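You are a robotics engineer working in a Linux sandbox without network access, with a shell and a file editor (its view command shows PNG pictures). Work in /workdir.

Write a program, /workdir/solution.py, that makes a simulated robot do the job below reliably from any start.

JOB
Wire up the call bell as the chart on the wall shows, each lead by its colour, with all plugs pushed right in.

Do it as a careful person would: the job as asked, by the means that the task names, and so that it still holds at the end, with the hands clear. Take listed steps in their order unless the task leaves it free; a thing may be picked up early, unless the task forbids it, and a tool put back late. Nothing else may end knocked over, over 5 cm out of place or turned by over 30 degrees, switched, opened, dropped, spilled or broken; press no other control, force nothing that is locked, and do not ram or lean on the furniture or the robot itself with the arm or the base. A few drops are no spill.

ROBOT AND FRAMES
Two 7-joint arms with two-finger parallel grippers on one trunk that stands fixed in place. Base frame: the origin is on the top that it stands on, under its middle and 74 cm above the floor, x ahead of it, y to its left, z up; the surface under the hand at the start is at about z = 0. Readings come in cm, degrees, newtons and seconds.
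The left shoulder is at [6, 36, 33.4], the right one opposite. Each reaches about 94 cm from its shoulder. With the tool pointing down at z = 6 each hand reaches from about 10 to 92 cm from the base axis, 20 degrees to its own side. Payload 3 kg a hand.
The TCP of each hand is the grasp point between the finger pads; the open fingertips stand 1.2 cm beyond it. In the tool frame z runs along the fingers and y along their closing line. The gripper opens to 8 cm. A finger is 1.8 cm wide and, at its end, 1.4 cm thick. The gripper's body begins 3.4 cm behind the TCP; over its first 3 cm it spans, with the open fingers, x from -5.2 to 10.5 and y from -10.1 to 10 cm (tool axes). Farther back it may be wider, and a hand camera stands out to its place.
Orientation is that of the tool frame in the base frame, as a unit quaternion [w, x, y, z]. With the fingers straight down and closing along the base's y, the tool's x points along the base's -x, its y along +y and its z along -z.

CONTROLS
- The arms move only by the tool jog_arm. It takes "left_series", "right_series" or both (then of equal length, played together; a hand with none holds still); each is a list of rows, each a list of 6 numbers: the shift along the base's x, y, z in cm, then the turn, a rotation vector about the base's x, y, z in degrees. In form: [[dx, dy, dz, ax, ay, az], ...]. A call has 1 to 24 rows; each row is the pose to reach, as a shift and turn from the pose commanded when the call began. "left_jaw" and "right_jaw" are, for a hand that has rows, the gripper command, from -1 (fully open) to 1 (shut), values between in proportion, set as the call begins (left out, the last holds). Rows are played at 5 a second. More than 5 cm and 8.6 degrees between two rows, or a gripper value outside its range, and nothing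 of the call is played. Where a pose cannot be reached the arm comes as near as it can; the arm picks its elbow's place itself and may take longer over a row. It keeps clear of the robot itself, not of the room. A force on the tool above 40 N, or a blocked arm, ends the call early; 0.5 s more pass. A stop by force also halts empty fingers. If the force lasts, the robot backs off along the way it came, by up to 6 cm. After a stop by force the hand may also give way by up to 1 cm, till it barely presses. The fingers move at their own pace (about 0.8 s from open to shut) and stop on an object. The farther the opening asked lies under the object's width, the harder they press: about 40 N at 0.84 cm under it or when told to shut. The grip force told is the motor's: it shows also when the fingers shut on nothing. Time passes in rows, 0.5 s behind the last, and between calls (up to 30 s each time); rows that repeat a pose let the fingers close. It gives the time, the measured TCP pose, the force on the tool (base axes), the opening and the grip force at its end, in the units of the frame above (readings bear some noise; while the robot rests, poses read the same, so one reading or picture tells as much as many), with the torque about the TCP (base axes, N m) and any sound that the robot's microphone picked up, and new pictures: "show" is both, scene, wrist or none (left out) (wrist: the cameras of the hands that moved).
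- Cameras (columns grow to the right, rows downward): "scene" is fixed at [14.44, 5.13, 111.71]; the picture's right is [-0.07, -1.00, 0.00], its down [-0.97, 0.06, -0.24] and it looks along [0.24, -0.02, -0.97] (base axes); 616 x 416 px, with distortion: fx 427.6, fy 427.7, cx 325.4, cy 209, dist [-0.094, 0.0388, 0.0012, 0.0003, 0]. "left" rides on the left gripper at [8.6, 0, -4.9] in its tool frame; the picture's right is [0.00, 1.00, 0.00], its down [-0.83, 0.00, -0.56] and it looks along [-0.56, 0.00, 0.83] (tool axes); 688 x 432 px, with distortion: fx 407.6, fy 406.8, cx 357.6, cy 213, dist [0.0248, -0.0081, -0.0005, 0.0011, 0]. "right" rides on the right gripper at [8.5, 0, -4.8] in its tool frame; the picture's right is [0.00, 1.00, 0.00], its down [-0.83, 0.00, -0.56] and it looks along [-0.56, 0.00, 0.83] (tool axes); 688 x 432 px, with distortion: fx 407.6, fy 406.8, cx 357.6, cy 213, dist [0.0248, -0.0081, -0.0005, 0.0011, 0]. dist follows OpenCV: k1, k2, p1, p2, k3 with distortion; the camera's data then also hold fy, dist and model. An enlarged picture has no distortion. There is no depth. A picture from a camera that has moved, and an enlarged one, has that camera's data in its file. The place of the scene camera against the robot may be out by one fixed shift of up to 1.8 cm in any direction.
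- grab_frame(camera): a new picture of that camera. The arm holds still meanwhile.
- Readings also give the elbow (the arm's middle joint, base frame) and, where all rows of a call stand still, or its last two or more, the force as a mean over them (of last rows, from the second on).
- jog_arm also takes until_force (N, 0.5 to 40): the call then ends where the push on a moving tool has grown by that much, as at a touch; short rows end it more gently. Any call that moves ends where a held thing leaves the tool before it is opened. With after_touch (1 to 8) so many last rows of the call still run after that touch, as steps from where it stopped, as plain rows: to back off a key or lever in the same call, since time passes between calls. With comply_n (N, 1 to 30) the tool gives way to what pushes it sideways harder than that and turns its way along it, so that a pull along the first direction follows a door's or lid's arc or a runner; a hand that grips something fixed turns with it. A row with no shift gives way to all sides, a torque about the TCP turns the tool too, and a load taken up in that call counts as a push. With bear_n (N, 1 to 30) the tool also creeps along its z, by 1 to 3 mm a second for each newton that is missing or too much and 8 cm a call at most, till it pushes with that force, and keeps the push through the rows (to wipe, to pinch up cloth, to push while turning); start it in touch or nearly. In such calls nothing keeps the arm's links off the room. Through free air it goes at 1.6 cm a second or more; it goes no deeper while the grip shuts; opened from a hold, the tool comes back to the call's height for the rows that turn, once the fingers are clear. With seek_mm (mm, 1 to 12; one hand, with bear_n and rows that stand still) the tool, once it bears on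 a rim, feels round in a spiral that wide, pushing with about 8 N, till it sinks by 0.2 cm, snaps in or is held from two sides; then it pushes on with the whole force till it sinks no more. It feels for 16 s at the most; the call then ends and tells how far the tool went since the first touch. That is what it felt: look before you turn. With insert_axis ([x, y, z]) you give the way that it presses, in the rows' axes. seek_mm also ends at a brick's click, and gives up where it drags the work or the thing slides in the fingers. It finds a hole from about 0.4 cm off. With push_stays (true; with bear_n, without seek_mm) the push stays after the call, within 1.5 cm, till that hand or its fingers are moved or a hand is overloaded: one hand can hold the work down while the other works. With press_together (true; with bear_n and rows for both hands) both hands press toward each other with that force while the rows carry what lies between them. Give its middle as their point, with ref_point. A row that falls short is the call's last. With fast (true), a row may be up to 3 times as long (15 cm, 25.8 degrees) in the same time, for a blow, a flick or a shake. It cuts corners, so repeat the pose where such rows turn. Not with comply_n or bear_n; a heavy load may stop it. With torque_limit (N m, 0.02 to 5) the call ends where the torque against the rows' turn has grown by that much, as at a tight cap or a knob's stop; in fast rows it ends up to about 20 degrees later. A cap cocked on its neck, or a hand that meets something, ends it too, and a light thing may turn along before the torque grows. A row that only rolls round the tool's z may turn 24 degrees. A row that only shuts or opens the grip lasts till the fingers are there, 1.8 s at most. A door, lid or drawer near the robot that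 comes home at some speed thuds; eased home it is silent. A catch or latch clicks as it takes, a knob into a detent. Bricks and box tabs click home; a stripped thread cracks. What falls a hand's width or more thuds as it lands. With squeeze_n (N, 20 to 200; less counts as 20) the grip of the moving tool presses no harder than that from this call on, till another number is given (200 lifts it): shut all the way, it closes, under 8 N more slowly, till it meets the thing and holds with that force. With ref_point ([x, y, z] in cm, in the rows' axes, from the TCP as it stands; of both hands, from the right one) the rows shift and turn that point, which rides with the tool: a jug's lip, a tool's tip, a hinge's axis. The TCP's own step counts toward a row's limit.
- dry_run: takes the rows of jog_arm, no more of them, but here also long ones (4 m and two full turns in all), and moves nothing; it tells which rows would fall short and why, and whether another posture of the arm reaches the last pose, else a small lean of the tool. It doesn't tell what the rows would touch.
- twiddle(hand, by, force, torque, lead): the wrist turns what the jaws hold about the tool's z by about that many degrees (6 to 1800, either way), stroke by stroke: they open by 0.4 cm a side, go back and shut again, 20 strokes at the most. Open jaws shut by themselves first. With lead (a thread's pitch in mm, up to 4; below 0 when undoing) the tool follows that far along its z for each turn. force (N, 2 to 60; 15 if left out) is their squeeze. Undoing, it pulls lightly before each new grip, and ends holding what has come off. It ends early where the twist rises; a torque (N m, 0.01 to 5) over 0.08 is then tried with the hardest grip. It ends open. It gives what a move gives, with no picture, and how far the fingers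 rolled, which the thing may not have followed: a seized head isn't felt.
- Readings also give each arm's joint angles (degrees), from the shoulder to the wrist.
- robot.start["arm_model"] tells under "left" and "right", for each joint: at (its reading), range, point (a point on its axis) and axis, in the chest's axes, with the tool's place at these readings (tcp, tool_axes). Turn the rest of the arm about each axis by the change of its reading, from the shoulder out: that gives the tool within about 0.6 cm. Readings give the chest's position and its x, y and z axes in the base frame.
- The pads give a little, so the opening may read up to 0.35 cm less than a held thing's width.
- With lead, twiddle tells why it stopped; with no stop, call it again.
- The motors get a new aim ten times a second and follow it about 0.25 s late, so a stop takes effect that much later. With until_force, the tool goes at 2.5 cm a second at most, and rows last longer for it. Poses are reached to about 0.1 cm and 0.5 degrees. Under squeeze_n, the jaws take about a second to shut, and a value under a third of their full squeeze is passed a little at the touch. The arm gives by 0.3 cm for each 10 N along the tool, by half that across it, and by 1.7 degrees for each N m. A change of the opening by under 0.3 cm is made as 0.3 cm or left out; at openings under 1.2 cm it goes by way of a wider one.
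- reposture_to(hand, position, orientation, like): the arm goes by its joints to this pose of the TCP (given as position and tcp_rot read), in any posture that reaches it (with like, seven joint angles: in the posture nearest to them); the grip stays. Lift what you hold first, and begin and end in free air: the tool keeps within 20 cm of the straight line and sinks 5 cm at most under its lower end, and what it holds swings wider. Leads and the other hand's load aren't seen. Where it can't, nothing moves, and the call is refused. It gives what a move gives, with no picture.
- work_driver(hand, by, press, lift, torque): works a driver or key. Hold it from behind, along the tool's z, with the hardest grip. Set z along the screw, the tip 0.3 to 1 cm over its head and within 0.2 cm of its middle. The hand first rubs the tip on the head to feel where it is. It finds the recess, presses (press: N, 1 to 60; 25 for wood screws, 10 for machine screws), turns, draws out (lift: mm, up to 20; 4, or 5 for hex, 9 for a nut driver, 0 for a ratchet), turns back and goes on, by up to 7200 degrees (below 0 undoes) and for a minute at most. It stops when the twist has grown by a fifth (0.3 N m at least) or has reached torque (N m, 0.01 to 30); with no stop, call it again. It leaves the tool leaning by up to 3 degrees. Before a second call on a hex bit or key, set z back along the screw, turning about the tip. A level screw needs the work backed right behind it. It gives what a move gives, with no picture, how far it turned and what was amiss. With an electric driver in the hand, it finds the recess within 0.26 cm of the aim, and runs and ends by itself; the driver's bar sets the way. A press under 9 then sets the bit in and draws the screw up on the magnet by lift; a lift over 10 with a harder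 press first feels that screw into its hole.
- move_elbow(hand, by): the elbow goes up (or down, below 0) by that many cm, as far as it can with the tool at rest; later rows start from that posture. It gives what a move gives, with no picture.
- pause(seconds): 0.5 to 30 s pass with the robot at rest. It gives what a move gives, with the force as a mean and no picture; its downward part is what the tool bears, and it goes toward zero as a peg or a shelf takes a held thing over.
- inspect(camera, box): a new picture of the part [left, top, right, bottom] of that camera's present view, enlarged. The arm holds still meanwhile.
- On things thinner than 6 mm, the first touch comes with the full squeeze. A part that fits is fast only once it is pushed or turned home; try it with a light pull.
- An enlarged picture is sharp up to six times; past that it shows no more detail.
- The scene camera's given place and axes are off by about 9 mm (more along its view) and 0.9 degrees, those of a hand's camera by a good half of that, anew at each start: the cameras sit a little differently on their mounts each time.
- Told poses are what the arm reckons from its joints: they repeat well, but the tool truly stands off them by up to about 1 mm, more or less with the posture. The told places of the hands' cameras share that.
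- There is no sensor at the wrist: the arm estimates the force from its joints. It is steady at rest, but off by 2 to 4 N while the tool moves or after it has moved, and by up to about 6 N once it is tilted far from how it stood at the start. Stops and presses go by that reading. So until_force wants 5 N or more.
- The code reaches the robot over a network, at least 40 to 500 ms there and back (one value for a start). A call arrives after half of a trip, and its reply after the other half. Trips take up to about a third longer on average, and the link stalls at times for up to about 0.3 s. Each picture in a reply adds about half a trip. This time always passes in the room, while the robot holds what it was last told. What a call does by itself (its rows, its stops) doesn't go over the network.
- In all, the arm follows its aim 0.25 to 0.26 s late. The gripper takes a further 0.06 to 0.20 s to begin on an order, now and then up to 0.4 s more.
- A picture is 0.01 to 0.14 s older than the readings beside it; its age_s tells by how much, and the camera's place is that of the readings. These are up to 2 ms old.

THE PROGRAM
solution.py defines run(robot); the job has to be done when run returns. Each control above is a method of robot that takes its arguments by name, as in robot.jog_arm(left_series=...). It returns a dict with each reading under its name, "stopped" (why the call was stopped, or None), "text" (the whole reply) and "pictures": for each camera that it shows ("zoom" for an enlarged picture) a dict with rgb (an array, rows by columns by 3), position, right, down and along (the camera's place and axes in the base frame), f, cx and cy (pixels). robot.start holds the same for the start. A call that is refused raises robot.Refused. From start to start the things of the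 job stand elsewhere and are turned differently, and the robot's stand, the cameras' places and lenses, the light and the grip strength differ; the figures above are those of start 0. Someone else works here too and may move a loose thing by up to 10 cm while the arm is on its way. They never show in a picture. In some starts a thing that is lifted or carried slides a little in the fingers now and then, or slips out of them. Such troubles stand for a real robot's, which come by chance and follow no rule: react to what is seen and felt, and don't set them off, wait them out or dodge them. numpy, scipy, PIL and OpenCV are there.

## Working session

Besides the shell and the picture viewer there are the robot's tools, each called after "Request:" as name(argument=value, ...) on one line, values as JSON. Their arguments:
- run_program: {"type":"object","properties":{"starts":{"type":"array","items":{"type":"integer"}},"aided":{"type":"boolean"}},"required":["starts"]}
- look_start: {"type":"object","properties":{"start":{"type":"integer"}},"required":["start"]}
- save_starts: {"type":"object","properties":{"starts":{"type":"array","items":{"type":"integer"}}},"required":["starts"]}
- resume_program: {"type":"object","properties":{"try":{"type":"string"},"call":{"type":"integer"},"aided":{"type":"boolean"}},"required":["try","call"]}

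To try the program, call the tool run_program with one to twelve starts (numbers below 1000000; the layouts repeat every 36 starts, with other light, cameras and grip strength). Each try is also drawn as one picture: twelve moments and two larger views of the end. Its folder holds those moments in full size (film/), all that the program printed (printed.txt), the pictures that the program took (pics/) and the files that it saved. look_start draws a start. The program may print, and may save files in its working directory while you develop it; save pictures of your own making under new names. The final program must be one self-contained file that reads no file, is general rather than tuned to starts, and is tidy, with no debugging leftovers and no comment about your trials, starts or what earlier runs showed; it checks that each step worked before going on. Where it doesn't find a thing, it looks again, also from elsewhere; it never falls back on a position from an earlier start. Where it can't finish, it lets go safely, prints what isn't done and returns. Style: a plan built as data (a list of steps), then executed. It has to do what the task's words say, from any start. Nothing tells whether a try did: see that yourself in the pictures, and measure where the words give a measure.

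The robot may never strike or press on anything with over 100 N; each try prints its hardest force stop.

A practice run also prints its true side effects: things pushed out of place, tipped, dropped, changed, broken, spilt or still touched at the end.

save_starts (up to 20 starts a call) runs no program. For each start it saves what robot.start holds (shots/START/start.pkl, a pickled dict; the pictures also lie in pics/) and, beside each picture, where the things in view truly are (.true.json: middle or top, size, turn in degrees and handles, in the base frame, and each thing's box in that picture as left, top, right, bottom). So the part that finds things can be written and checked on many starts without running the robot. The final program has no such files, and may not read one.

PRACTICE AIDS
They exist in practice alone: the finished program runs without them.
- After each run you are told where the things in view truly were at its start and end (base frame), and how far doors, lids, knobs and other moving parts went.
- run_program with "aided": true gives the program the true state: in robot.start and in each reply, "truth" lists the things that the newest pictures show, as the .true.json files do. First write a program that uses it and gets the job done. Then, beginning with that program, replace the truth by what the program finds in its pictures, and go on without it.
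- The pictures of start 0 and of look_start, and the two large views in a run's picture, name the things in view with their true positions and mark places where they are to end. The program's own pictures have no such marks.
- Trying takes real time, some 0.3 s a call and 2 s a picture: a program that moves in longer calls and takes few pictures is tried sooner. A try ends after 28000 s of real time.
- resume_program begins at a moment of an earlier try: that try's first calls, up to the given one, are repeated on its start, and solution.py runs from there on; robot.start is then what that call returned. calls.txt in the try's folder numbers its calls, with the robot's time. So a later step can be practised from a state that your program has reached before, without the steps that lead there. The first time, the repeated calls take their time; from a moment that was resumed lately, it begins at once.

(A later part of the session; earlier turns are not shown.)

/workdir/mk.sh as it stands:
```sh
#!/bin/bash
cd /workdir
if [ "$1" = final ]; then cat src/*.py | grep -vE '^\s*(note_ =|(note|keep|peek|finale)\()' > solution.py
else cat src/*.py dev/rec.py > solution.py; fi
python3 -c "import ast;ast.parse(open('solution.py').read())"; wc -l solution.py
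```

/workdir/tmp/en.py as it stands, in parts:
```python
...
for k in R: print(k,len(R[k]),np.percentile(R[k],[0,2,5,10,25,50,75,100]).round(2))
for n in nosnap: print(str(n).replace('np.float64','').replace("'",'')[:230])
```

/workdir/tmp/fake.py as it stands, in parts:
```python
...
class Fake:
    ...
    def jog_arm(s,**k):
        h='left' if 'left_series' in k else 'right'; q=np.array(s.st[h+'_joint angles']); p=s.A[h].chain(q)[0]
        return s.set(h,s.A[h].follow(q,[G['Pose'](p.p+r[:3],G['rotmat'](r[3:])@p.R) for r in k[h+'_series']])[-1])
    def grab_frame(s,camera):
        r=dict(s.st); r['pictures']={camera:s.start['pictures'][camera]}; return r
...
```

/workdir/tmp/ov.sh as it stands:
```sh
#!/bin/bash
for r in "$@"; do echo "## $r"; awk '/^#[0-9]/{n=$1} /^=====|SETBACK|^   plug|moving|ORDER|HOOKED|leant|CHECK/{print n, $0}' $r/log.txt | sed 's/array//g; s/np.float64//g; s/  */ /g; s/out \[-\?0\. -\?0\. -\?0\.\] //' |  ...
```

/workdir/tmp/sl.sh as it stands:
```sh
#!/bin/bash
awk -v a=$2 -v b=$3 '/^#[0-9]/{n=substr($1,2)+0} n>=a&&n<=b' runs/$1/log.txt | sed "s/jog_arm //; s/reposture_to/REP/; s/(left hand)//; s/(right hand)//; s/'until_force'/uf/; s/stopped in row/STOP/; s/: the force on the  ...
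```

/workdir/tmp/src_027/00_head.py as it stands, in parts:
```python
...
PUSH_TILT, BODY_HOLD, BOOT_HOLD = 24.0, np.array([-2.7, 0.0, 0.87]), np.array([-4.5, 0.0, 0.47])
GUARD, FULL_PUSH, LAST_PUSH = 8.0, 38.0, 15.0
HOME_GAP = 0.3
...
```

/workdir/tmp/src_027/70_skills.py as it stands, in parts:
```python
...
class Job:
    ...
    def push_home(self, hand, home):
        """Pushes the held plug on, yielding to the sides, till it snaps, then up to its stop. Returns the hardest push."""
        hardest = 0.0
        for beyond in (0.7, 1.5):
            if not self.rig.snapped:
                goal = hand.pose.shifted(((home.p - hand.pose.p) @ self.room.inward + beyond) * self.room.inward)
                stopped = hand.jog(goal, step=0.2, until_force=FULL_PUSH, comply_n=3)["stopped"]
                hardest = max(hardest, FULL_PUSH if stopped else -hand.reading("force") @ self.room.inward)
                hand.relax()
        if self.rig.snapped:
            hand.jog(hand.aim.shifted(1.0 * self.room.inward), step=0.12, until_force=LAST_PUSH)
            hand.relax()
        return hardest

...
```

```bash
cd /workdir; grep -l leant runs/027_*/log.txt; python3 tmp/al.py '/workdir/runs/027_start*' | grep -v "^  .*, [12], '" ; tmp/ov.sh runs/027_start230
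```

```text
1837
other [2.2 3.1 4.4 6.8]
     ('027_start228', 430, 'right', 3) 2.2 [ 94  15 -15 119 -11  49 104] [ 81  14 -14 122  15  48  56]
     ('027_start230', 62, 'right', 0) 2.8 [  75   34   -8   92    5   55 -184] [ 93  31 -20 115 -25  26  83]
     ('027_start223', 447, 'left', 1) 3.1 [ 87  14 -25 125   9  42 -54] [ 89  34 -18 109 -24  32  88]
back [-1.5 -1.3  0.5  4. ]
left [-0.   0.   0.1  0.2]
     ('027_start222', 245, 'left', 0) -0.0 [ 46 -15   6 137   2  58  50] [  3 -52   0 121   0 111   2]
     ('027_start228', 383, 'left', 0) 0.0 [ 45 -15   6 137   2  58  50] [  3 -52   0 121   0 111   2]
     ('027_start222', 632, 'left', 0) 0.0 [ 45 -15   6 137   2  58  50] [  3 -52   0 121   0 111   3]
right [-4.1 -2.8 -0.   1.2]
     ('027_start229', 3, 'right', 0) -3.2 [ 50 -29 -26 143 -14  64  32] [  2 -52   0 121   0 110   3]
     ('027_start228', 3, 'right', 0) -2.7 [ 65 -19 -36 137 -13  59  37] [  2 -52   0 121   0 111   2]
bench [ 1.7  3.3  8.4 10.7]
     ('027_start217', 340, 'right', 1) 1.7 [  -5   22   55  124  -26   46 -183] [120  27 -58 149  41   4  17]
     ('027_start237', 391, 'right', 1) 1.8 [   4   21   48  122  -22   46 -184] [123  30 -62 146  36  11  28]
     ('027_start222', 392, 'right', 4) 3.6 [  44   30   23  101  -14   52 -177] [  -4   75   81  112  -79   77 -182]
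boxes [0.4 0.6 2.4 3.6]
     ('027_start217', 63, 'right', 0) 0.4 [  57   49    1   65   -1   65 -191] [ 84  45 -26  92  -8  38  76]
     ('027_start237', 295, 'right', 1) 0.4 [  10   21   40  119  -19   46 -189] [102  23 -51 145  -2   4  50]
     ('027_start224', 326, 'right', 1) 0.6 [  34   26   25  108  -14   49 -184] [ 86  26 -36 123  24  38  39]
mast [2.3 2.8 4.2 5.8]
     ('027_start236', 387, 'left', 2) 2.3 [124  34 -63 114   9  60 108] [ 85   9 -24 129  15  47  50]
     ('027_start229', 186, 'right', 2) 2.5 [114  39 -63 117  24  33  42] [ 85  10 -14 121   3  48  68]
     ('027_start241', 115, 'right', 1) 2.8 [  66   39   -1   83    0   58 -184] [ 93  43 -32  94  12  53 103]
## runs/027_start230
 ===== find the sockets
#36 ===== read the chart
#47 ORDER ('black', 'green', 'red', 'yellow', 'blue')
#47 ===== wire the black lead
#61 plug black [31. 26. 1.3] 15 to 31 push 0.0 ('right', -0.0) cable 20 [(([32.8, 19.5, 1.3]), -70, (0.0))]
#91 plug black [34.8 15.7 1.3] -57 to 20 push 0.0 None cable 20 []
#91 moving lever 0 skew 0 crowd 0.0 awk 0.6 snag 0.0 [34.8 15.7 1.3] -> [42.8 17.9 1.3] -26 trouble 0.0 black cost 3.7
#115 plug black [42.9 17.9 1.3] -28 to 20 push 0.0 ('right', -0.0) cable 20 []
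#141 ORDER ('red', 'green', 'yellow', 'blue')
#141 ===== wire the red lead
#153 plug red [42.5 -4.4 1.3] 6 to -12 push 0.0 ('left', 0.0) cable 20 [(([41.6, 2.3, 1.3]), 32, (0.0))]
#188 plug red [42. 3.1 1.3] 32 to 14 push 0.0 ('right', -0.0) cable 20 []
#216 ORDER ('green', 'yellow', 'blue')
#216 ===== wire the green lead
#230 plug green [43. 6.9 1.3] 6 to -7 push 10.4 ('left', 0.0) cable 21 [(([42.3, 13.6, 1.3]), 28, (83.5))]
#230 moving lever 0 skew 0 crowd 0.0 awk 0.2 snag 0.0 [43. 6.9 1.3] -> [43. 3.6 1.3] -4 trouble 0.0 green cost 1.5
#259 plug green [42.9 3.8 1.3] -4 to -7 push 0.0 ('left', 0.0) cable 20 [(([42.3, 13.6, 1.3]), 28, (86.3))]
#259 moving lever 2 skew 0 crowd 0.0 awk 2.0 snag 0.0 [42.3 13.6 1.3] -> [37.8 15.1 1.3] 5 trouble 0.0 green cost 4.6
#282 plug green [42.9 3.8 1.3] -4 to -7 push 0.0 ('left', 0.0) cable 20 [(([38.1, 15.3, 1.3]), 47, (0.0))]
#319 plug green [38.4 16.3 1.3] 58 to 5 push 19.6 ('right', -0.0) cable 21 []
#319 moving lever 0 skew 0 crowd 0.0 awk 1.3 snag 0.0 [38.4 16.3 1.3] -> [36.7 19.4 1.3] 65 trouble 0.0 green cost 3.6
#343 plug green [36.6 19.3 1.3] 72 to 5 push 0.0 ('right', -0.0) cable 20 []
#369 ORDER ('yellow', 'blue')
#369 ===== wire the yellow lead
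#381 plug yellow [ 30.9 -15.8 1.3] -28 to -25 push 0.0 ('left', 0.0) cable 20 [(([ 33.9, -11.2, 1.2]), 65, (3.3))]
#411 plug yellow [36. -8.8 1.3] 50 to 1 push 21.7 None out [-1.3 -1.6 -0. ] cable 20 []
#411 moving NONE 4
#411 moving lever 6 skew 0 crowd 6.0 awk 5.4 snag 0.4 [36. -8.8 1.3] -> [ 41. -17.4 1.3] 50 trouble 4.1 TUG yellow cost 49.3
#415 SETBACK Setback('something lies under the fingers') 
#420 ===== wire the yellow lead
#432 plug yellow [36. -8.7 1.3] 50 to 1 push 34.1 None out [-1.1 -1.4 -0. ] cable 22 []
#432 moving lever 17 skew -52 crowd 0.0 awk 11.5 snag 0.0 [36. -8.7 1.3] -> [ 44.6 -13.7 1.3] 50 trouble 19.1 TUG yellow cost 29.8
#437 SETBACK Setback('something lies under the fingers') 
#441 ===== wire the yellow lead
#454 plug yellow [36. -8.8 1.3] 50 to 1 push 34.1 None out [-1.2 -1.4 -0. ] cable 19 []
#454 moving NONE 4
#454 moving NONE 6
#454 SETBACK Blocked('a yellow plug lies where it cannot be taken') 
#465 ORDER ('blue',)
#465 ===== wire the blue lead
#477 plug blue [ 44.8 -17.7 1.3] -4 to -21 push 0.0 ('left', 0.0) cable 22 [(([ 45. , -11.7, 1.3]), 17, (67.7))]
#477 moving lever 2 skew 0 crowd 0.0 awk 3.2 snag 0.2 [ 45. -11.7 1.3] -> [ 40.5 -14.7 1.3] -9 trouble 0.0 blue cost 11.8
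#500 plug blue [ 44.7 -17.6 1.3] 6 to -21 push 0.0 ('left', 0.0) cable 21 [(([ 41.1, -13. , 1.3]), 34, (3.3))]
#530 plug blue [ 41.5 -11.9 1.3] 9 to 10 push 0.0 ('left', -0.0) out [-1.9 -0.3 0. ] cable 20 []
#548 ===== check all plugs
#554 CHECK black 31 0.9 -0.08 0.02 0 True
#554 CHECK black 20 0.84 -0.01 0.05 0 True
#554 CHECK red 14 0.88 -0.06 0.05 0 True
#557 CHECK blue 10 0.91 0.11 0.05 0 True
#557 CHECK green 5 0.94 -0.05 0.01 0 True
#557 CHECK yellow 1 0.0 -0.06 -0.05 0 False
#557 CHECK green -7 0.93 -0.05 0.01 0 True
#563 CHECK red -12 0.87 -0.05 -0.06 0 True
#563 CHECK blue -21 0.93 -0.07 -0.07 -1 True
#563 CHECK yellow -25 0.96 -0.06 -0.06 1 True
#573 ORDER ('yellow',)
#573 ===== wire the yellow lead
#585 plug yellow [34. -8.6 1.3] 65 to 1 push 0.0 None out [-0.6 -1.4 -0. ] cable 17 []
#585 moving lever 0 skew 0 crowd 0.0 awk 1.6 snag 0.2 [34. -8.6 1.3] -> [ 43.8 -19.8 1.3] 26 trouble 0.0 yellow cost 8.4
#614 plug yellow [ 43.8 -19.8 1.3] 23 to 1 push 0.0 ('left', -0.0) out [-3.8 -1.6 0. ] cable 20 []
#639 ===== check all plugs
#645 CHECK black 31 0.9 -0.07 0.01 0 True
#645 CHECK black 20 0.84 -0.01 0.04 1 True
#645 CHECK red 14 0.89 -0.04 0.0 0 True
#648 CHECK blue 10 0.92 0.11 0.03 0 True
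#648 CHECK green 5 0.94 -0.03 0.0 0 True
#648 CHECK yellow 1 0.91 -0.07 0.04 0 True
#648 CHECK green -7 0.94 -0.05 -0.01 0 True
#654 CHECK red -12 0.86 -0.03 -0.07 0 True
#654 CHECK blue -21 0.93 -0.04 -0.07 0 True
#654 CHECK yellow -25 0.96 -0.05 -0.08 0 True
#654 ===== let go
#654 ===== take the hands clear
```

View /workdir/runs/027_start230/film.png

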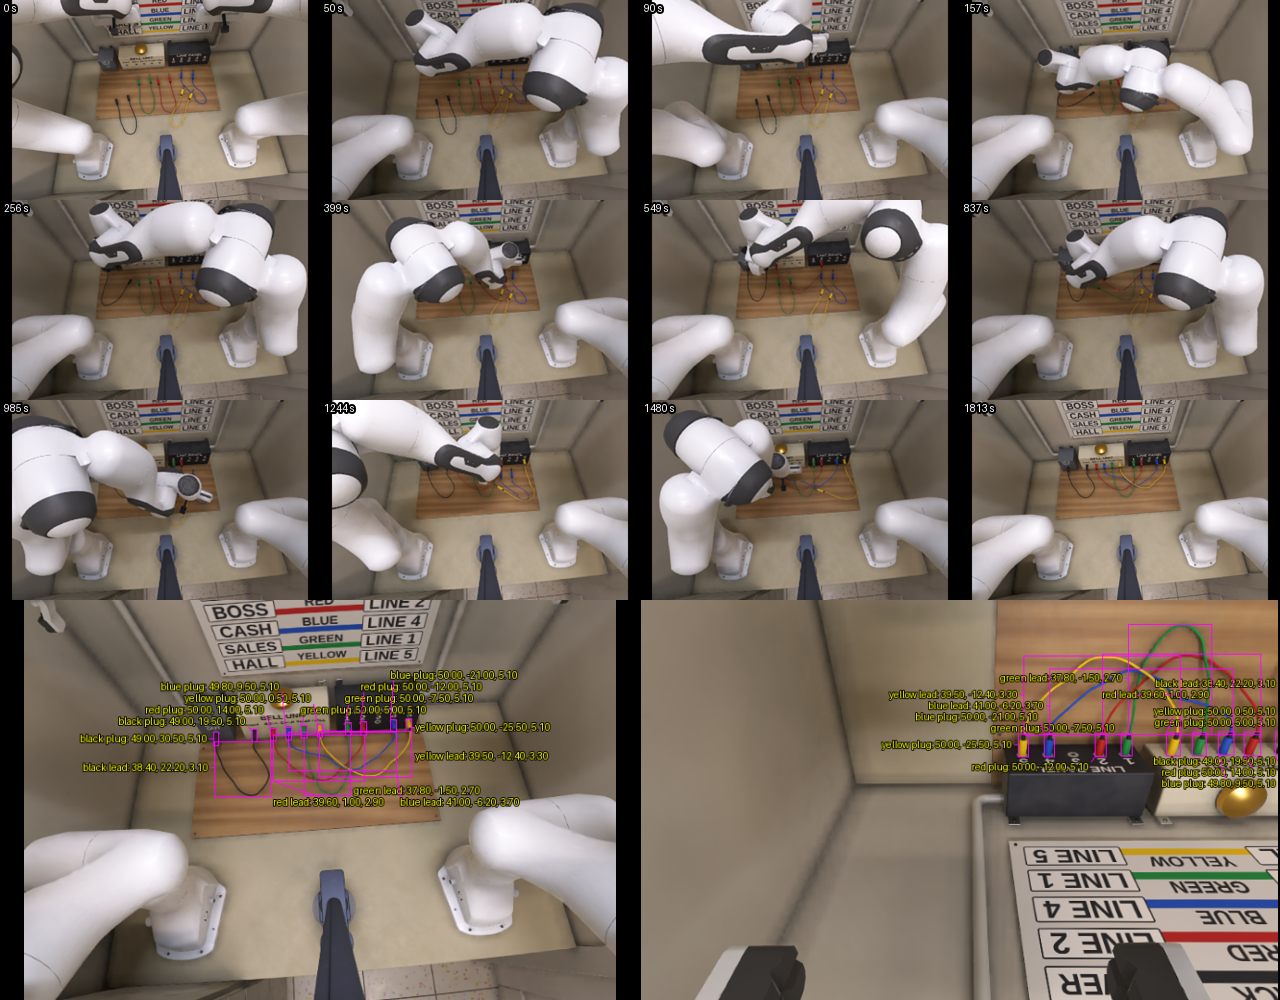

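```bash
cd /workdir && tmp/sl.sh 027_start230 531 548 2>/dev/null | cut -c1-230 || true; grep -h "CHECK" runs/02[367]_*/log.txt | awk '$8=="True"{print $5}' | sort -n | uniq -c | tr '\n' ';'
```

```text
#531 REP left 0 {} -> p=[36.99,-12.57,12.22] F=[-0.3,0.8,2.4] o=8.0 q=[93,25,-32,127,-23,26,92] DEV 0 
#532 left 3 {'left': 0.42500000000000004} -> p=[37.0,-12.57,12.23] F=[-0.3,0.7,2.5] o=2.24 q=[93,25,-32,127,-23,26,92]  
#533 left 5 {uf: 8.0} -> p=[36.95,-12.56,6.25] F=[-0.5,-0.3,2.6] o=2.24 q=[91,34,-30,125,-22,19,94]  
#534 picture left take
#535 left 12 {uf: 8.0} -> p=[38.71,-12.3,2.22] F=[-1.6,0.8,3.5] o=2.24 q=[87,41,-28,122,-20,15,94]  
#536 left 3 {'left': 1.0} -> p=[38.71,-12.31,2.22] F=[-0.7,0.6,5.1] o=1.28 q=[87,41,-28,122,-20,15,94]  
#537 left 17 {uf: 10.0} -> p=[44.18,9.58,5.92] F=[-0.5,-0.9,3.5] o=1.28 q=[85,31,-51,149,-41,-12,84]  
#538 picture left peek
#539 left 15 {uf: 8.0} -> p=[46.1,9.53,5.95] F=[3.0,-1.6,2.0] o=1.28 q=[79,31,-48,147,-42,-11,82]  STOP 9 
#540 left 14 {uf: 38.0,'comply_n': 3} -> p=[47.6,9.51,6.0] F=[1.8,-3.4,-1.8] o=1.28 q=[74,30,-44,144,-42,-10,81]  
      ['heard: snap']
#541 left 3 {} -> p=[47.6,9.51,6.0] F=[1.8,-3.5,-1.7] o=1.28 q=[75,30,-44,144,-42,-10,81]  
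#542 left 11 {uf: 15.0} -> p=[47.6,9.5,6.0] F=[-2.4,-0.2,1.6] o=1.28 q=[74,30,-44,144,-42,-9,81]  STOP 6 
#543 left 3 {} -> p=[47.6,9.5,6.01] F=[2.3,-1.0,-1.2] o=1.28 q=[74,30,-44,144,-42,-9,80]  
#544 left 3 {'left': 0.4} -> p=[47.6,9.49,6.0] F=[-1.4,0.3,1.6] o=2.4 q=[75,30,-44,144,-42,-9,81]  
#545 left 4 {uf: 10.0} -> p=[45.74,9.56,10.16] F=[-0.2,-0.1,1.9] o=2.4 q=[82,20,-51,149,-43,-3,79]  
#546 left 4 {uf: 10.0} -> p=[45.71,9.54,14.11] F=[-0.4,0.4,1.6] o=2.4 q=[87,10,-56,150,-46,6,78]  
#547 left 4 {uf: 10.0} -> p=[45.76,9.55,17.57] F=[-0.7,0.6,0.4] o=2.4 q=[89,1,-58,150,-52,15,79]  
#548 left 4 {uf: 10.0} -> p=[45.7,9.54,21.12] F=[0.0,0.8,0.9] o=2.4 q=[88,-9,-56,149,-54,24,78]  
===== check all plugs
      1 -0.18;      1 -0.14;      1 -0.11;      2 -0.1;      4 -0.09;      6 -0.08;      9 -0.07;      8 -0.06;     20 -0.05;     17 -0.04;     25 -0.03;     30 -0.02;     28 -0.01;     17 -0.0;     14 0.0;     26 0.01;     36 0.02;     23 0.03;     25 0.04;     21 0.05;     18 0.06;     15 0.07;      5 0.08;      5 0.09;     10 0.1;      7 0.11;      3 0.12;      1 0.13;      1 0.14;      4 0.15;      1 0.16;      1 0.17;      1 0.18;      1 0.22;      2 0.86;      1 0.87;      1 0.88;      2 0.9;      1 0.91;      3 1.04;      4 1.05;      1 1.07;      1 1.09;
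```

```bash
cd /workdir && cat > tmp/gp.py <<'EOT'
import re,glob,sys,numpy as np,os
R=[]
for r in sorted(glob.glob(sys.argv[1])):
    L=open(r+'/log.txt').read().split('\n'); last={}; push={}; cur=None
    for i,l in enumerate(L):
        m=re.match(r'\s+CHECK (\w+) (-?\d+) (\S+) (\S+) (\S+) \S+ True',l)
        if m: last[(m[1],int(m[2]))]=float(m[4])
        m=re.match(r'\s+plug (\w+) .* to (-?\d+) push',l)
        if m: cur=(m[1],int(m[2]))
        if "'until_force': 15.0" in l:
            j=i
            while 'comply_n' not in L[j]: j-=1
            g=lambda s:(np.array(re.findall(r'p=\[([^\]]*)\]',s)[0].split(','),float)[0],np.array(re.findall(r'F=\[([^\]]*)\]',s)[0].split(','),float)[0],(re.findall(r'stopped in row (\d+)',s)+['-'])[0])
            k=i-1
            while not L[k].startswith('#'): k-=1
            q=re.findall(r'q=\[([^\]]*)\]',l)[0].split(',')
            push[cur]=(g(L[j]),g(L[k]),g(l),int(q[5]),l.split()[0])
    med=np.median(list(last.values()))
    for k,v in last.items():
        if k in push: R.append((round(v-med,2),os.path.basename(r),k,push[k]))
R.sort(key=lambda x:-x[0]); print(len(R))
f=lambda x:print(x[0],x[1],x[2],' '.join('%.2f/%.0f/%s'%t for t in x[3][:3]),x[3][3:])
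for x in R[:16]: f(x)
print()
for x in R[len(R)//2-5:len(R)//2+5]: f(x)
adv=np.array([x[3][2][0]-x[3][1][0] for x in R]); print(np.percentile(adv,[0,5,25,50,75,95,100]))
from collections import Counter; print(Counter(x[3][2][2] for x in R))
EOT
python3 tmp/gp.py 'runs/02[0367]_start*'
```

```text
473
0.2 026_start161 ('blue', -21) 47.71/-3/- 47.71/-2/- 47.75/-2/7 (26, '#566')
0.16 027_start225 ('green', -7) 47.91/3/- 47.91/1/- 47.94/1/6 (-3, '#308')
0.15 027_start230 ('blue', 10) 47.60/2/- 47.60/2/- 47.60/-2/6 (-9, '#542')
0.12 023_start111 ('green', -7) 47.73/-0/- 47.73/-3/- 47.73/-2/6 (10, '#151')
0.12 026_start173 ('black', 36) 47.76/2/- 47.73/-3/- 47.73/-1/7 (54, '#122')
0.11 026_start161 ('red', -12) 47.83/1/- 47.83/0/- 47.83/0/6 (-11, '#357')
0.11 026_start173 ('black', 24) 47.77/1/- 47.77/-1/- 47.78/-1/6 (2, '#202')
0.1 020_start32 ('green', -8) 47.82/-1/- 47.82/-1/- 47.83/-2/6 (-4, '#236')
0.09 020_start16 ('yellow', -25) 47.77/-1/- 47.77/-1/- 47.78/0/7 (33, '#161')
0.09 023_start137 ('black', 24) 47.70/-0/- 47.70/-2/- 47.76/-0/8 (30, '#145')
0.09 027_start224 ('black', 20) 47.62/0/- 47.62/-0/- 47.65/-1/7 (24, '#105')
0.08 020_start74 ('red', -12) 47.69/2/- 47.69/0/- 47.70/1/6 (15, '#198')
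0.08 023_start43 ('black', 19) 47.72/2/- 47.72/-0/- 47.80/-3/7 (23, '#106')
0.08 026_start161 ('yellow', -25) 47.82/-3/- 47.82/-5/- 47.82/-1/7 (33, '#479')
0.08 026_start55 ('blue', -16) 47.86/-4/- 47.86/-2/- 47.91/-3/6 (19, '#415')
0.08 027_start217 ('black', 19) 47.86/-0/- 47.86/-3/- 47.87/-1/7 (23, '#104')

0.0 023_start47 ('green', -7) 47.90/-2/- 47.90/1/- 47.90/-2/6 (-7, '#346')
0.0 023_start47 ('red', -12) 48.08/1/- 48.07/-4/- 48.08/-3/6 (16, '#273')
0.0 023_start51 ('black', 19) 47.65/-1/- 47.65/-1/- 47.65/-1/7 (24, '#105')
0.0 023_start51 ('blue', 9) 47.93/-4/- 47.93/1/- 47.93/-2/6 (-8, '#528')
0.0 023_start51 ('yellow', 0) 47.94/-0/- 47.93/-3/- 47.94/-3/6 (2, '#148')
0.0 023_start51 ('green', -8) 47.83/0/- 47.83/1/- 47.83/2/6 (10, '#352')
-0.0 023_start51 ('red', -12) 47.83/1/- 47.83/-3/- 47.83/0/5 (14, '#225')
0.0 026_start100 ('red', 14) 48.08/-2/- 48.08/-3/- 48.06/-2/6 (17, '#326')
0.0 026_start100 ('green', 5) 48.20/1/- 48.20/-4/- 48.21/-1/6 (8, '#206')
0.0 026_start100 ('red', -12) 47.88/-2/- 47.88/-6/- 47.89/-2/7 (15, '#360')
[-0.03  0.    0.    0.01  0.03  0.12  0.19]
Counter({'7': 207, '6': 200, '8': 48, '5': 14, '9': 4})
```

```bash
cd /workdir && sed -n 539,543p runs/027_start230/calls.txt; cat > solution.py <<'EOT'
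import numpy as np
def run(robot):
    def show(tag, r):
        g = robot.grab_frame(camera="left")
        T = [t for t in g.get("truth", []) if t["name"] == "blue plug" and t["centre"][1] > 0]
        print(tag, r["left_position"], r["left_force"], r.get("stopped"), [l for l in r["text"].split("\n") if "heard" in l or "hardest" in l], T and T[0])
    show("start", robot.start)
    for f in (15, 22, 30, 38):
        r = robot.jog_arm(left_series=[[0.12 * i, 0, 0, 0, 0, 0] for i in range(1, 15)], until_force=f)
        show(f"push {f}", r)
    r = robot.jog_arm(left_series=[[0.12 * i, 0, 0, 0, 0, 0] for i in range(1, 5)] + [[0.48, 0, 0, 0, 0, 0]] * 6)
    show("hold", r)
    r = robot.jog_arm(left_series=[[0.12 * i, 0, 0, 0, 0, 0] for i in range(1, 3)] + [[0.24, 0, 0, 0, 0, 0]] * 6)
    show("hold2", r)
    r = robot.jog_arm(left_series=[[-0.72, 0, 0, 0, 0, 0]] * 3)
    show("back", r)
    r = robot.jog_arm(left_series=[[0, 0, 0, 0, 0, 0]] * 4, left_jaw=0.4)
    show("open", r)
EOT
```

```text
539 1482.3 s jog_arm
540 1485.6 s jog_arm
541 1486.8 s jog_arm
542 1488.6 s jog_arm
543 1489.8 s jog_arm
```

Request:
resume_program(try="027_start230", call=541, aided=true)

```text
start 230: the program ran to its end; ended at 1505 s after 17 calls; force stops 0; side effects: none; picture: runs/028_start230/film.png
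truly, at the start (base frame, cm): black lead middle [19.2, 19.3, 0.7]; black plug middle [29.5, 25.5, 1.3], turned -75.0 degrees; black plug middle [31.2, 19.1, 1.3], turned -75.0 degrees; green lead middle [29.6, 8.9, 0.9]; green plug middle [41.8, 13.5, 1.3], turned -85.0 degrees; green plug middle [42.5, 6.7, 1.3], turned -85.0 degrees; red lead middle [29.0, -2.6, 0.9]; red plug middle [41.1, 2.2, 1.3], turned -84.0 degrees; red plug middle [42.0, -4.5, 1.3], turned -84.0 degrees; yellow lead middle [20.6, -8.0, 0.8]; yellow plug middle [33.4, -11.1, 1.3], turned -110.0 degrees; yellow plug middle [30.5, -15.7, 1.3], turned -118.0 degrees; blue lead middle [32.3, -17.9, 0.9]; blue plug middle [44.4, -11.7, 1.3], turned -99.0 degrees; blue plug middle [43.2, -18.4, 1.3], turned -100.0 degrees
truly, at the end (base frame, cm): black lead middle [38.4, 22.2, 3.1]; black plug middle [49.0, 19.5, 5.1], turned -89.0 degrees; green lead middle [37.8, -1.5, 2.7]; green plug middle [50.0, 5.0, 5.1], turned -90.0 degrees; green plug middle [50.0, -7.5, 5.1], turned -90.0 degrees; red lead middle [39.6, 1.0, 2.9]; red plug middle [50.0, 14.0, 5.1], turned -90.0 degrees; red plug middle [50.0, -12.0, 5.1], turned -90.0 degrees; yellow lead middle [33.5, -24.3, 1.9]; yellow plug middle [33.8, -9.1, 1.3], turned -25.0 degrees; yellow plug middle [50.0, -25.5, 5.1], turned -90.0 degrees; blue lead middle [41.0, -6.2, 3.8]; blue plug middle [50.0, 9.5, 5.1], turned -90.0 degrees; blue plug middle [50.0, -21.0, 5.1], turned -90.0 degrees
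start [47.59, 9.52, 6.0] [1.8, -3.5, -1.7] None [] {'name': 'blue plug', 'centre': [49.8, 9.5, 5.1], 'size': [1.4, 1.4, 7.0], 'yaw': -91.0, 'tilt': 90, 'foot_top_z': [4.3, 5.9]}
push 15 [47.59, 9.5, 5.99] [-2.4, -0.6, 1.6] stopped in row 6 (left hand): the force on the tool changed by as much as was asked; the commanded pose now lies on the row's line, as far along as the tool got [] {'name': 'blue plug', 'centre': [49.8, 9.5, 5.1], 'size': [1.4, 1.4, 7.0], 'yaw': -90.0, 'tilt': 90, 'foot_top_z': [4.3, 5.9]}
push 22 [47.77, 9.46, 5.99] [-1.6, -0.1, 1.6] stopped in row 9 (left hand): the force on the tool changed by as much as was asked; the commanded pose now lies on the row's line, as far along as the tool got [] {'name': 'blue plug', 'centre': [50.0, 9.5, 5.1], 'size': [1.4, 1.4, 7.0], 'yaw': -90.0, 'tilt': 90, 'foot_top_z': [4.3, 5.9]}
push 30 [47.77, 9.47, 5.98] [-1.3, -0.3, 2.3] stopped in row 11 (left hand): the force on the tool changed by as much as was asked; the commanded pose now lies on the row's line, as far along as the tool got [] {'name': 'blue plug', 'centre': [50.0, 9.5, 5.1], 'size': [1.4, 1.4, 7.0], 'yaw': -90.0, 'tilt': 90, 'foot_top_z': [4.3, 5.9]}
push 38 [47.97, 9.46, 5.98] [-1.1, 1.2, 2.5] stopped in row 14 (left hand): the force on the tool changed by as much as was asked; the commanded pose now lies on the row's line, as far along as the tool got [] {'name': 'blue plug', 'centre': [50.0, 9.5, 5.1], 'size': [1.4, 1.4, 7.0], 'yaw': -90.0, 'tilt': 90, 'foot_top_z': [4.3, 5.9]}
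hold [47.98, 9.46, 5.99] [-16.7, 3.7, 4.8] None [] {'name': 'blue plug', 'centre': [50.0, 9.5, 5.1], 'size': [1.4, 1.4, 7.0], 'yaw': -90.0, 'tilt': 90, 'foot_top_z': [4.3, 5.9]}
hold2 [47.98, 9.45, 5.98] [-22.5, 4.6, 5.8] None [] {'name': 'blue plug', 'centre': [50.0, 9.5, 5.1], 'size': [1.4, 1.4, 7.0], 'yaw': -90.0, 'tilt': 90, 'foot_top_z': [4.3, 5.9]}
back [47.98, 9.46, 5.97] [-0.8, 1.0, 1.8] None [] {'name': 'blue plug', 'centre': [50.0, 9.5, 5.1], 'size': [1.4, 1.4, 7.0], 'yaw': -90.0, 'tilt': 90, 'foot_top_z': [4.3, 5.9]}
open [47.98, 9.46, 5.96] [-0.8, 0.9, 2.1] None [] {'name': 'blue plug', 'centre': [50.0, 9.5, 5.1], 'size': [1.4, 1.4, 7.0], 'yaw': -90.0, 'tilt': 90, 'foot_top_z': [4.3, 5.9]}
```

```bash
cd /workdir && sed -i 's/GUARD, FULL_PUSH, LAST_PUSH = 8.0, 38.0, 15.0/GUARD, FULL_PUSH, LAST_PUSH = 8.0, 38.0, 31.0/' src/00_head.py && sed -i 's/hand.jog(hand.aim.shifted(1.0 \* self.room.inward), step=0.12, until_force=LAST_PUSH)/hand.jog(hand.aim.shifted(1.5 * self.room.inward), step=0.12, until_force=LAST_PUSH)/' src/70_skills.py && grep -n LAST_PUSH src/*.py && ./mk.sh; for r in 236 241; do grep -B9 -A4 SETBACK runs/027_start$r/log.txt | sed 's/array//g; s/np.float64//g; s/  */ /g' | cut -c1-190; done; grep -h "right_jaw': 1.0\|left_jaw': 1.0" runs/02[0367]_*/log.txt | grep -o "g=[0-9]*" | sort | uniq -c | tr '\n' ' '
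```

```text
src/00_head.py:65:GUARD, FULL_PUSH, LAST_PUSH = 8.0, 38.0, 31.0
src/70_skills.py:389:            hand.jog(hand.aim.shifted(1.5 * self.room.inward), step=0.12, until_force=LAST_PUSH)
1752 solution.py
#376 t=915.9 reposture_to left 0 {} -> p=[35.27, -4.71, 18.73] F=[0.5, -1.2, 1.0] o=7.99 g=0.1 q=[84, 6, -29, 136, 4, 39, -59] DEV 5 
#377 t=917.1 jog_arm left 3 {'left_jaw': -1.0} -> p=[35.28, -4.72, 18.73] F=[0.4, -1.1, 0.9] o=7.99 g=0.0 q=[84, 6, -29, 136, 4, 39, -59] 
#378 picture left study
 plug yellow [36.9 -9.1 1.3] 51 to 0 push 0.0 None out [-2.4 -2.9 0. ] cable 19 []
 moving lever 0 skew 0 crowd 0.0 awk 1.7 snag 0.1 [36.9 -9.1 1.3] -> [ 43.3 -18.7 1.3] 25 trouble 0.0 yellow cost 6.5
#379 t=952.1 reposture_to left 0 {} -> p=[34.61, -11.91, 12.28] F=[0.1, -1.9, -0.2] o=7.99 g=0.0 q=[108, 34, -45, 118, 2, 48, 115] DEV 1 
#380 t=953.8 jog_arm left 3 {'left_jaw': 0.42500000000000004} -> p=[34.62, -11.91, 12.29] F=[0.1, -2.0, -0.2] o=2.24 g=0.0 q=[108, 34, -45, 118, 2, 48, 115] 
#381 t=957.2 jog_arm left 5 {'until_force': 8.0} -> p=[34.57, -11.93, 6.31] F=[0.7, 0.0, -1.3] o=2.24 g=0.1 q=[111, 45, -47, 117, 16, 44, 108] 
#382 picture left take
SETBACK Setback('the left arm has no room for its next move') 
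#383 t=961.4 jog_arm left 4 {'until_force': 10.0} -> p=[33.45, -13.33, 10.4] F=[0.7, -2.3, 0.8] o=2.24 g=0.0 q=[117, 44, -53, 115, 17, 49, 107] 
#384 t=963.9 jog_arm left 4 {'until_force': 10.0} -> p=[33.42, -13.34, 14.01] F=[0.5, -2.2, -0.3] o=2.24 g=0.0 q=[119, 40, -56, 116, 14, 52, 108] 
#385 t=966.4 jog_arm left 4 {'until_force': 10.0} -> p=[33.44, -13.38, 17.51] F=[-0.4, -0.9, -0.5] o=2.24 g=0.0 q=[121, 37, -59, 115, 11, 56, 108] 
#386 t=968.8 jog_arm left 4 {'until_force': 10.0} -> p=[33.46, -13.32, 21.03] F=[-0.1, -1.9, -0.4] o=2.24 g=0.0 q=[124, 34, -63, 114, 9, 60, 108] 
#90 t=194.3 jog_arm right 3 {'right_jaw': -1.0} -> p=[35.2, 29.57, 18.74] F=[-1.9, -1.7, -0.9] o=8.01 g=0.0 q=[65, 39, 1, 84, -1, 58, -184] 
#91 picture right study
 plug black [36.5 23.7 1.3] 11 to 25 push 2.3 ('right', -0.0) out [-0. -0. -0.] cable 20 []
#92 t=204.6 reposture_to right 0 {} -> p=[32.02, 22.89, 12.28] F=[-0.4, -0.6, -1.8] o=8.01 g=0.1 q=[87, 31, -20, 115, -26, 26, 82] DEV 1 
#93 t=206.4 jog_arm right 3 {'right_jaw': 0.42500000000000004} -> p=[32.03, 22.89, 12.26] F=[-0.3, -0.6, -1.7] o=2.31 g=0.0 q=[87, 31, -20, 115, -26, 26, 82] 
#94 t=209.8 jog_arm right 5 {'until_force': 8.0} -> p=[31.97, 22.82, 6.3] F=[-0.7, -2.4, 0.6] o=2.31 g=0.1 q=[87, 38, -20, 113, -26, 21, 85] 
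#95 picture right take
#96 t=214.0 jog_arm right 12 {'until_force': 8.0} -> p=[33.66, 23.22, 2.42] F=[0.8, -0.1, 3.6] o=2.31 g=0.2 q=[85, 45, -19, 109, -26, 18, 85] stopped in row 11 (right hand): the force on the
#97 t=215.6 jog_arm right 3 {'right_jaw': 1.0} -> p=[33.57, 23.25, 2.46] F=[-1.5, -1.6, 4.0] o=0.0 g=30.4 q=[85, 45, -19, 109, -26, 18, 85] 
SETBACK Setback('the fingers did not get their hold') 
#98 t=218.1 jog_arm right 3 {'right_jaw': 0.4} -> p=[33.57, 23.23, 2.5] F=[0.0, -2.0, 0.5] o=2.38 g=0.0 q=[85, 45, -19, 109, -26, 18, 85] 
#99 t=220.9 jog_arm right 4 {'until_force': 10.0} -> p=[31.84, 22.86, 6.49] F=[-0.5, -1.5, -0.7] o=2.42 g=0.1 q=[87, 38, -20, 113, -26, 21, 85] 
#100 t=224.9 jog_arm right 5 {'until_force': 10.0} -> p=[31.84, 22.82, 13.91] F=[0.4, -1.0, -2.4] o=2.42 g=0.0 q=[87, 29, -19, 115, -26, 28, 82] 
#101 t=227.4 jog_arm right 4 {'until_force': 10.0} -> p=[31.81, 22.89, 17.39] F=[1.0, -4.4, -1.3] o=2.42 g=0.1 q=[87, 25, -19, 115, -25, 32, 80] 
      2 g=25       1 g=27      23 g=28      56 g=29      34 g=30      17 g=31      34 g=32      59 g=33      43 g=34      42 g=35      50 g=36      60 g=37      55 g=38      59 g=39      52 g=40      71 g=41      49 g=42      69 g=43      59 g=44       8 g=45 
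```

```bash
cd /workdir && ./mk.sh final && rm -rf tmp/src_029 && cp -r src tmp/src_029 && grep -nE "note\(|note_ |keep\(|peek\(|finale|truth|pickle|open\(|traceback|start [0-9]|TODO|debug" solution.py; python3 -m pyflakes solution.py 2>&1 | head; awk 'length>130' solution.py | wc -l; grep -nE "^\s*#" solution.py | cut -c1-150 | grep -v -- "-----"; python3 -c "
import ast,sys
t=ast.parse(open('solution.py').read())
for n in ast.walk(t):
    if isinstance(n,(ast.FunctionDef,ast.ClassDef)) and ast.get_docstring(n) and any(w in ast.get_docstring(n).lower() for w in ('trial','earlier','layout','run showed','start ')): print(n.name, ast.get_docstring(n))
"; sed -n '/def travel/,/def swing/p' solution.py
```

```text
1689 solution.py
python3.13: No module named pyflakes
0
22:# The hand, in its tool frame: its camera, and its bulk as balls (x, y, z, radius) and as boxes (two corners each).
31:# The arms, and the mast between them as balls.
41:# The booth, measured from the middle of the row of sockets.
49:# The leads. A plug is a pin, a round body and a boot; TETHER is how far a cable lets it lie from its other end.
55:# Where to look from.
62:# Holding and pushing. The holds are given from the plug's shoulder.
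71:# Choosing among grips and moves.
76:# How long to go on: moves for a plug, tries for a step, the crowding allowed in each round, and seconds in all.
beyond How far spots on the plane lie outside the outline of the plug's round part from start to end.
    def travel(self, q):
        """Through free air to the posture q. The arm may settle in another posture than asked, so each stop is checked."""
        route, shunned = self.route(q), []
        while route and len(shunned) < DETOURS:
            stop, *route = route
            self.reposture(stop)
            if not route:
                return
            if np.abs(self.joints - stop).max() > 5 and not self.can_swing(self.joints, route[0]):
                shunned.append(self.pose.p)
                route = self.route(q, shunned)
        raise Setback(f"the {self.side} arm has no free way")

    def swing(self, goal, q=None, opening=8.0):
```

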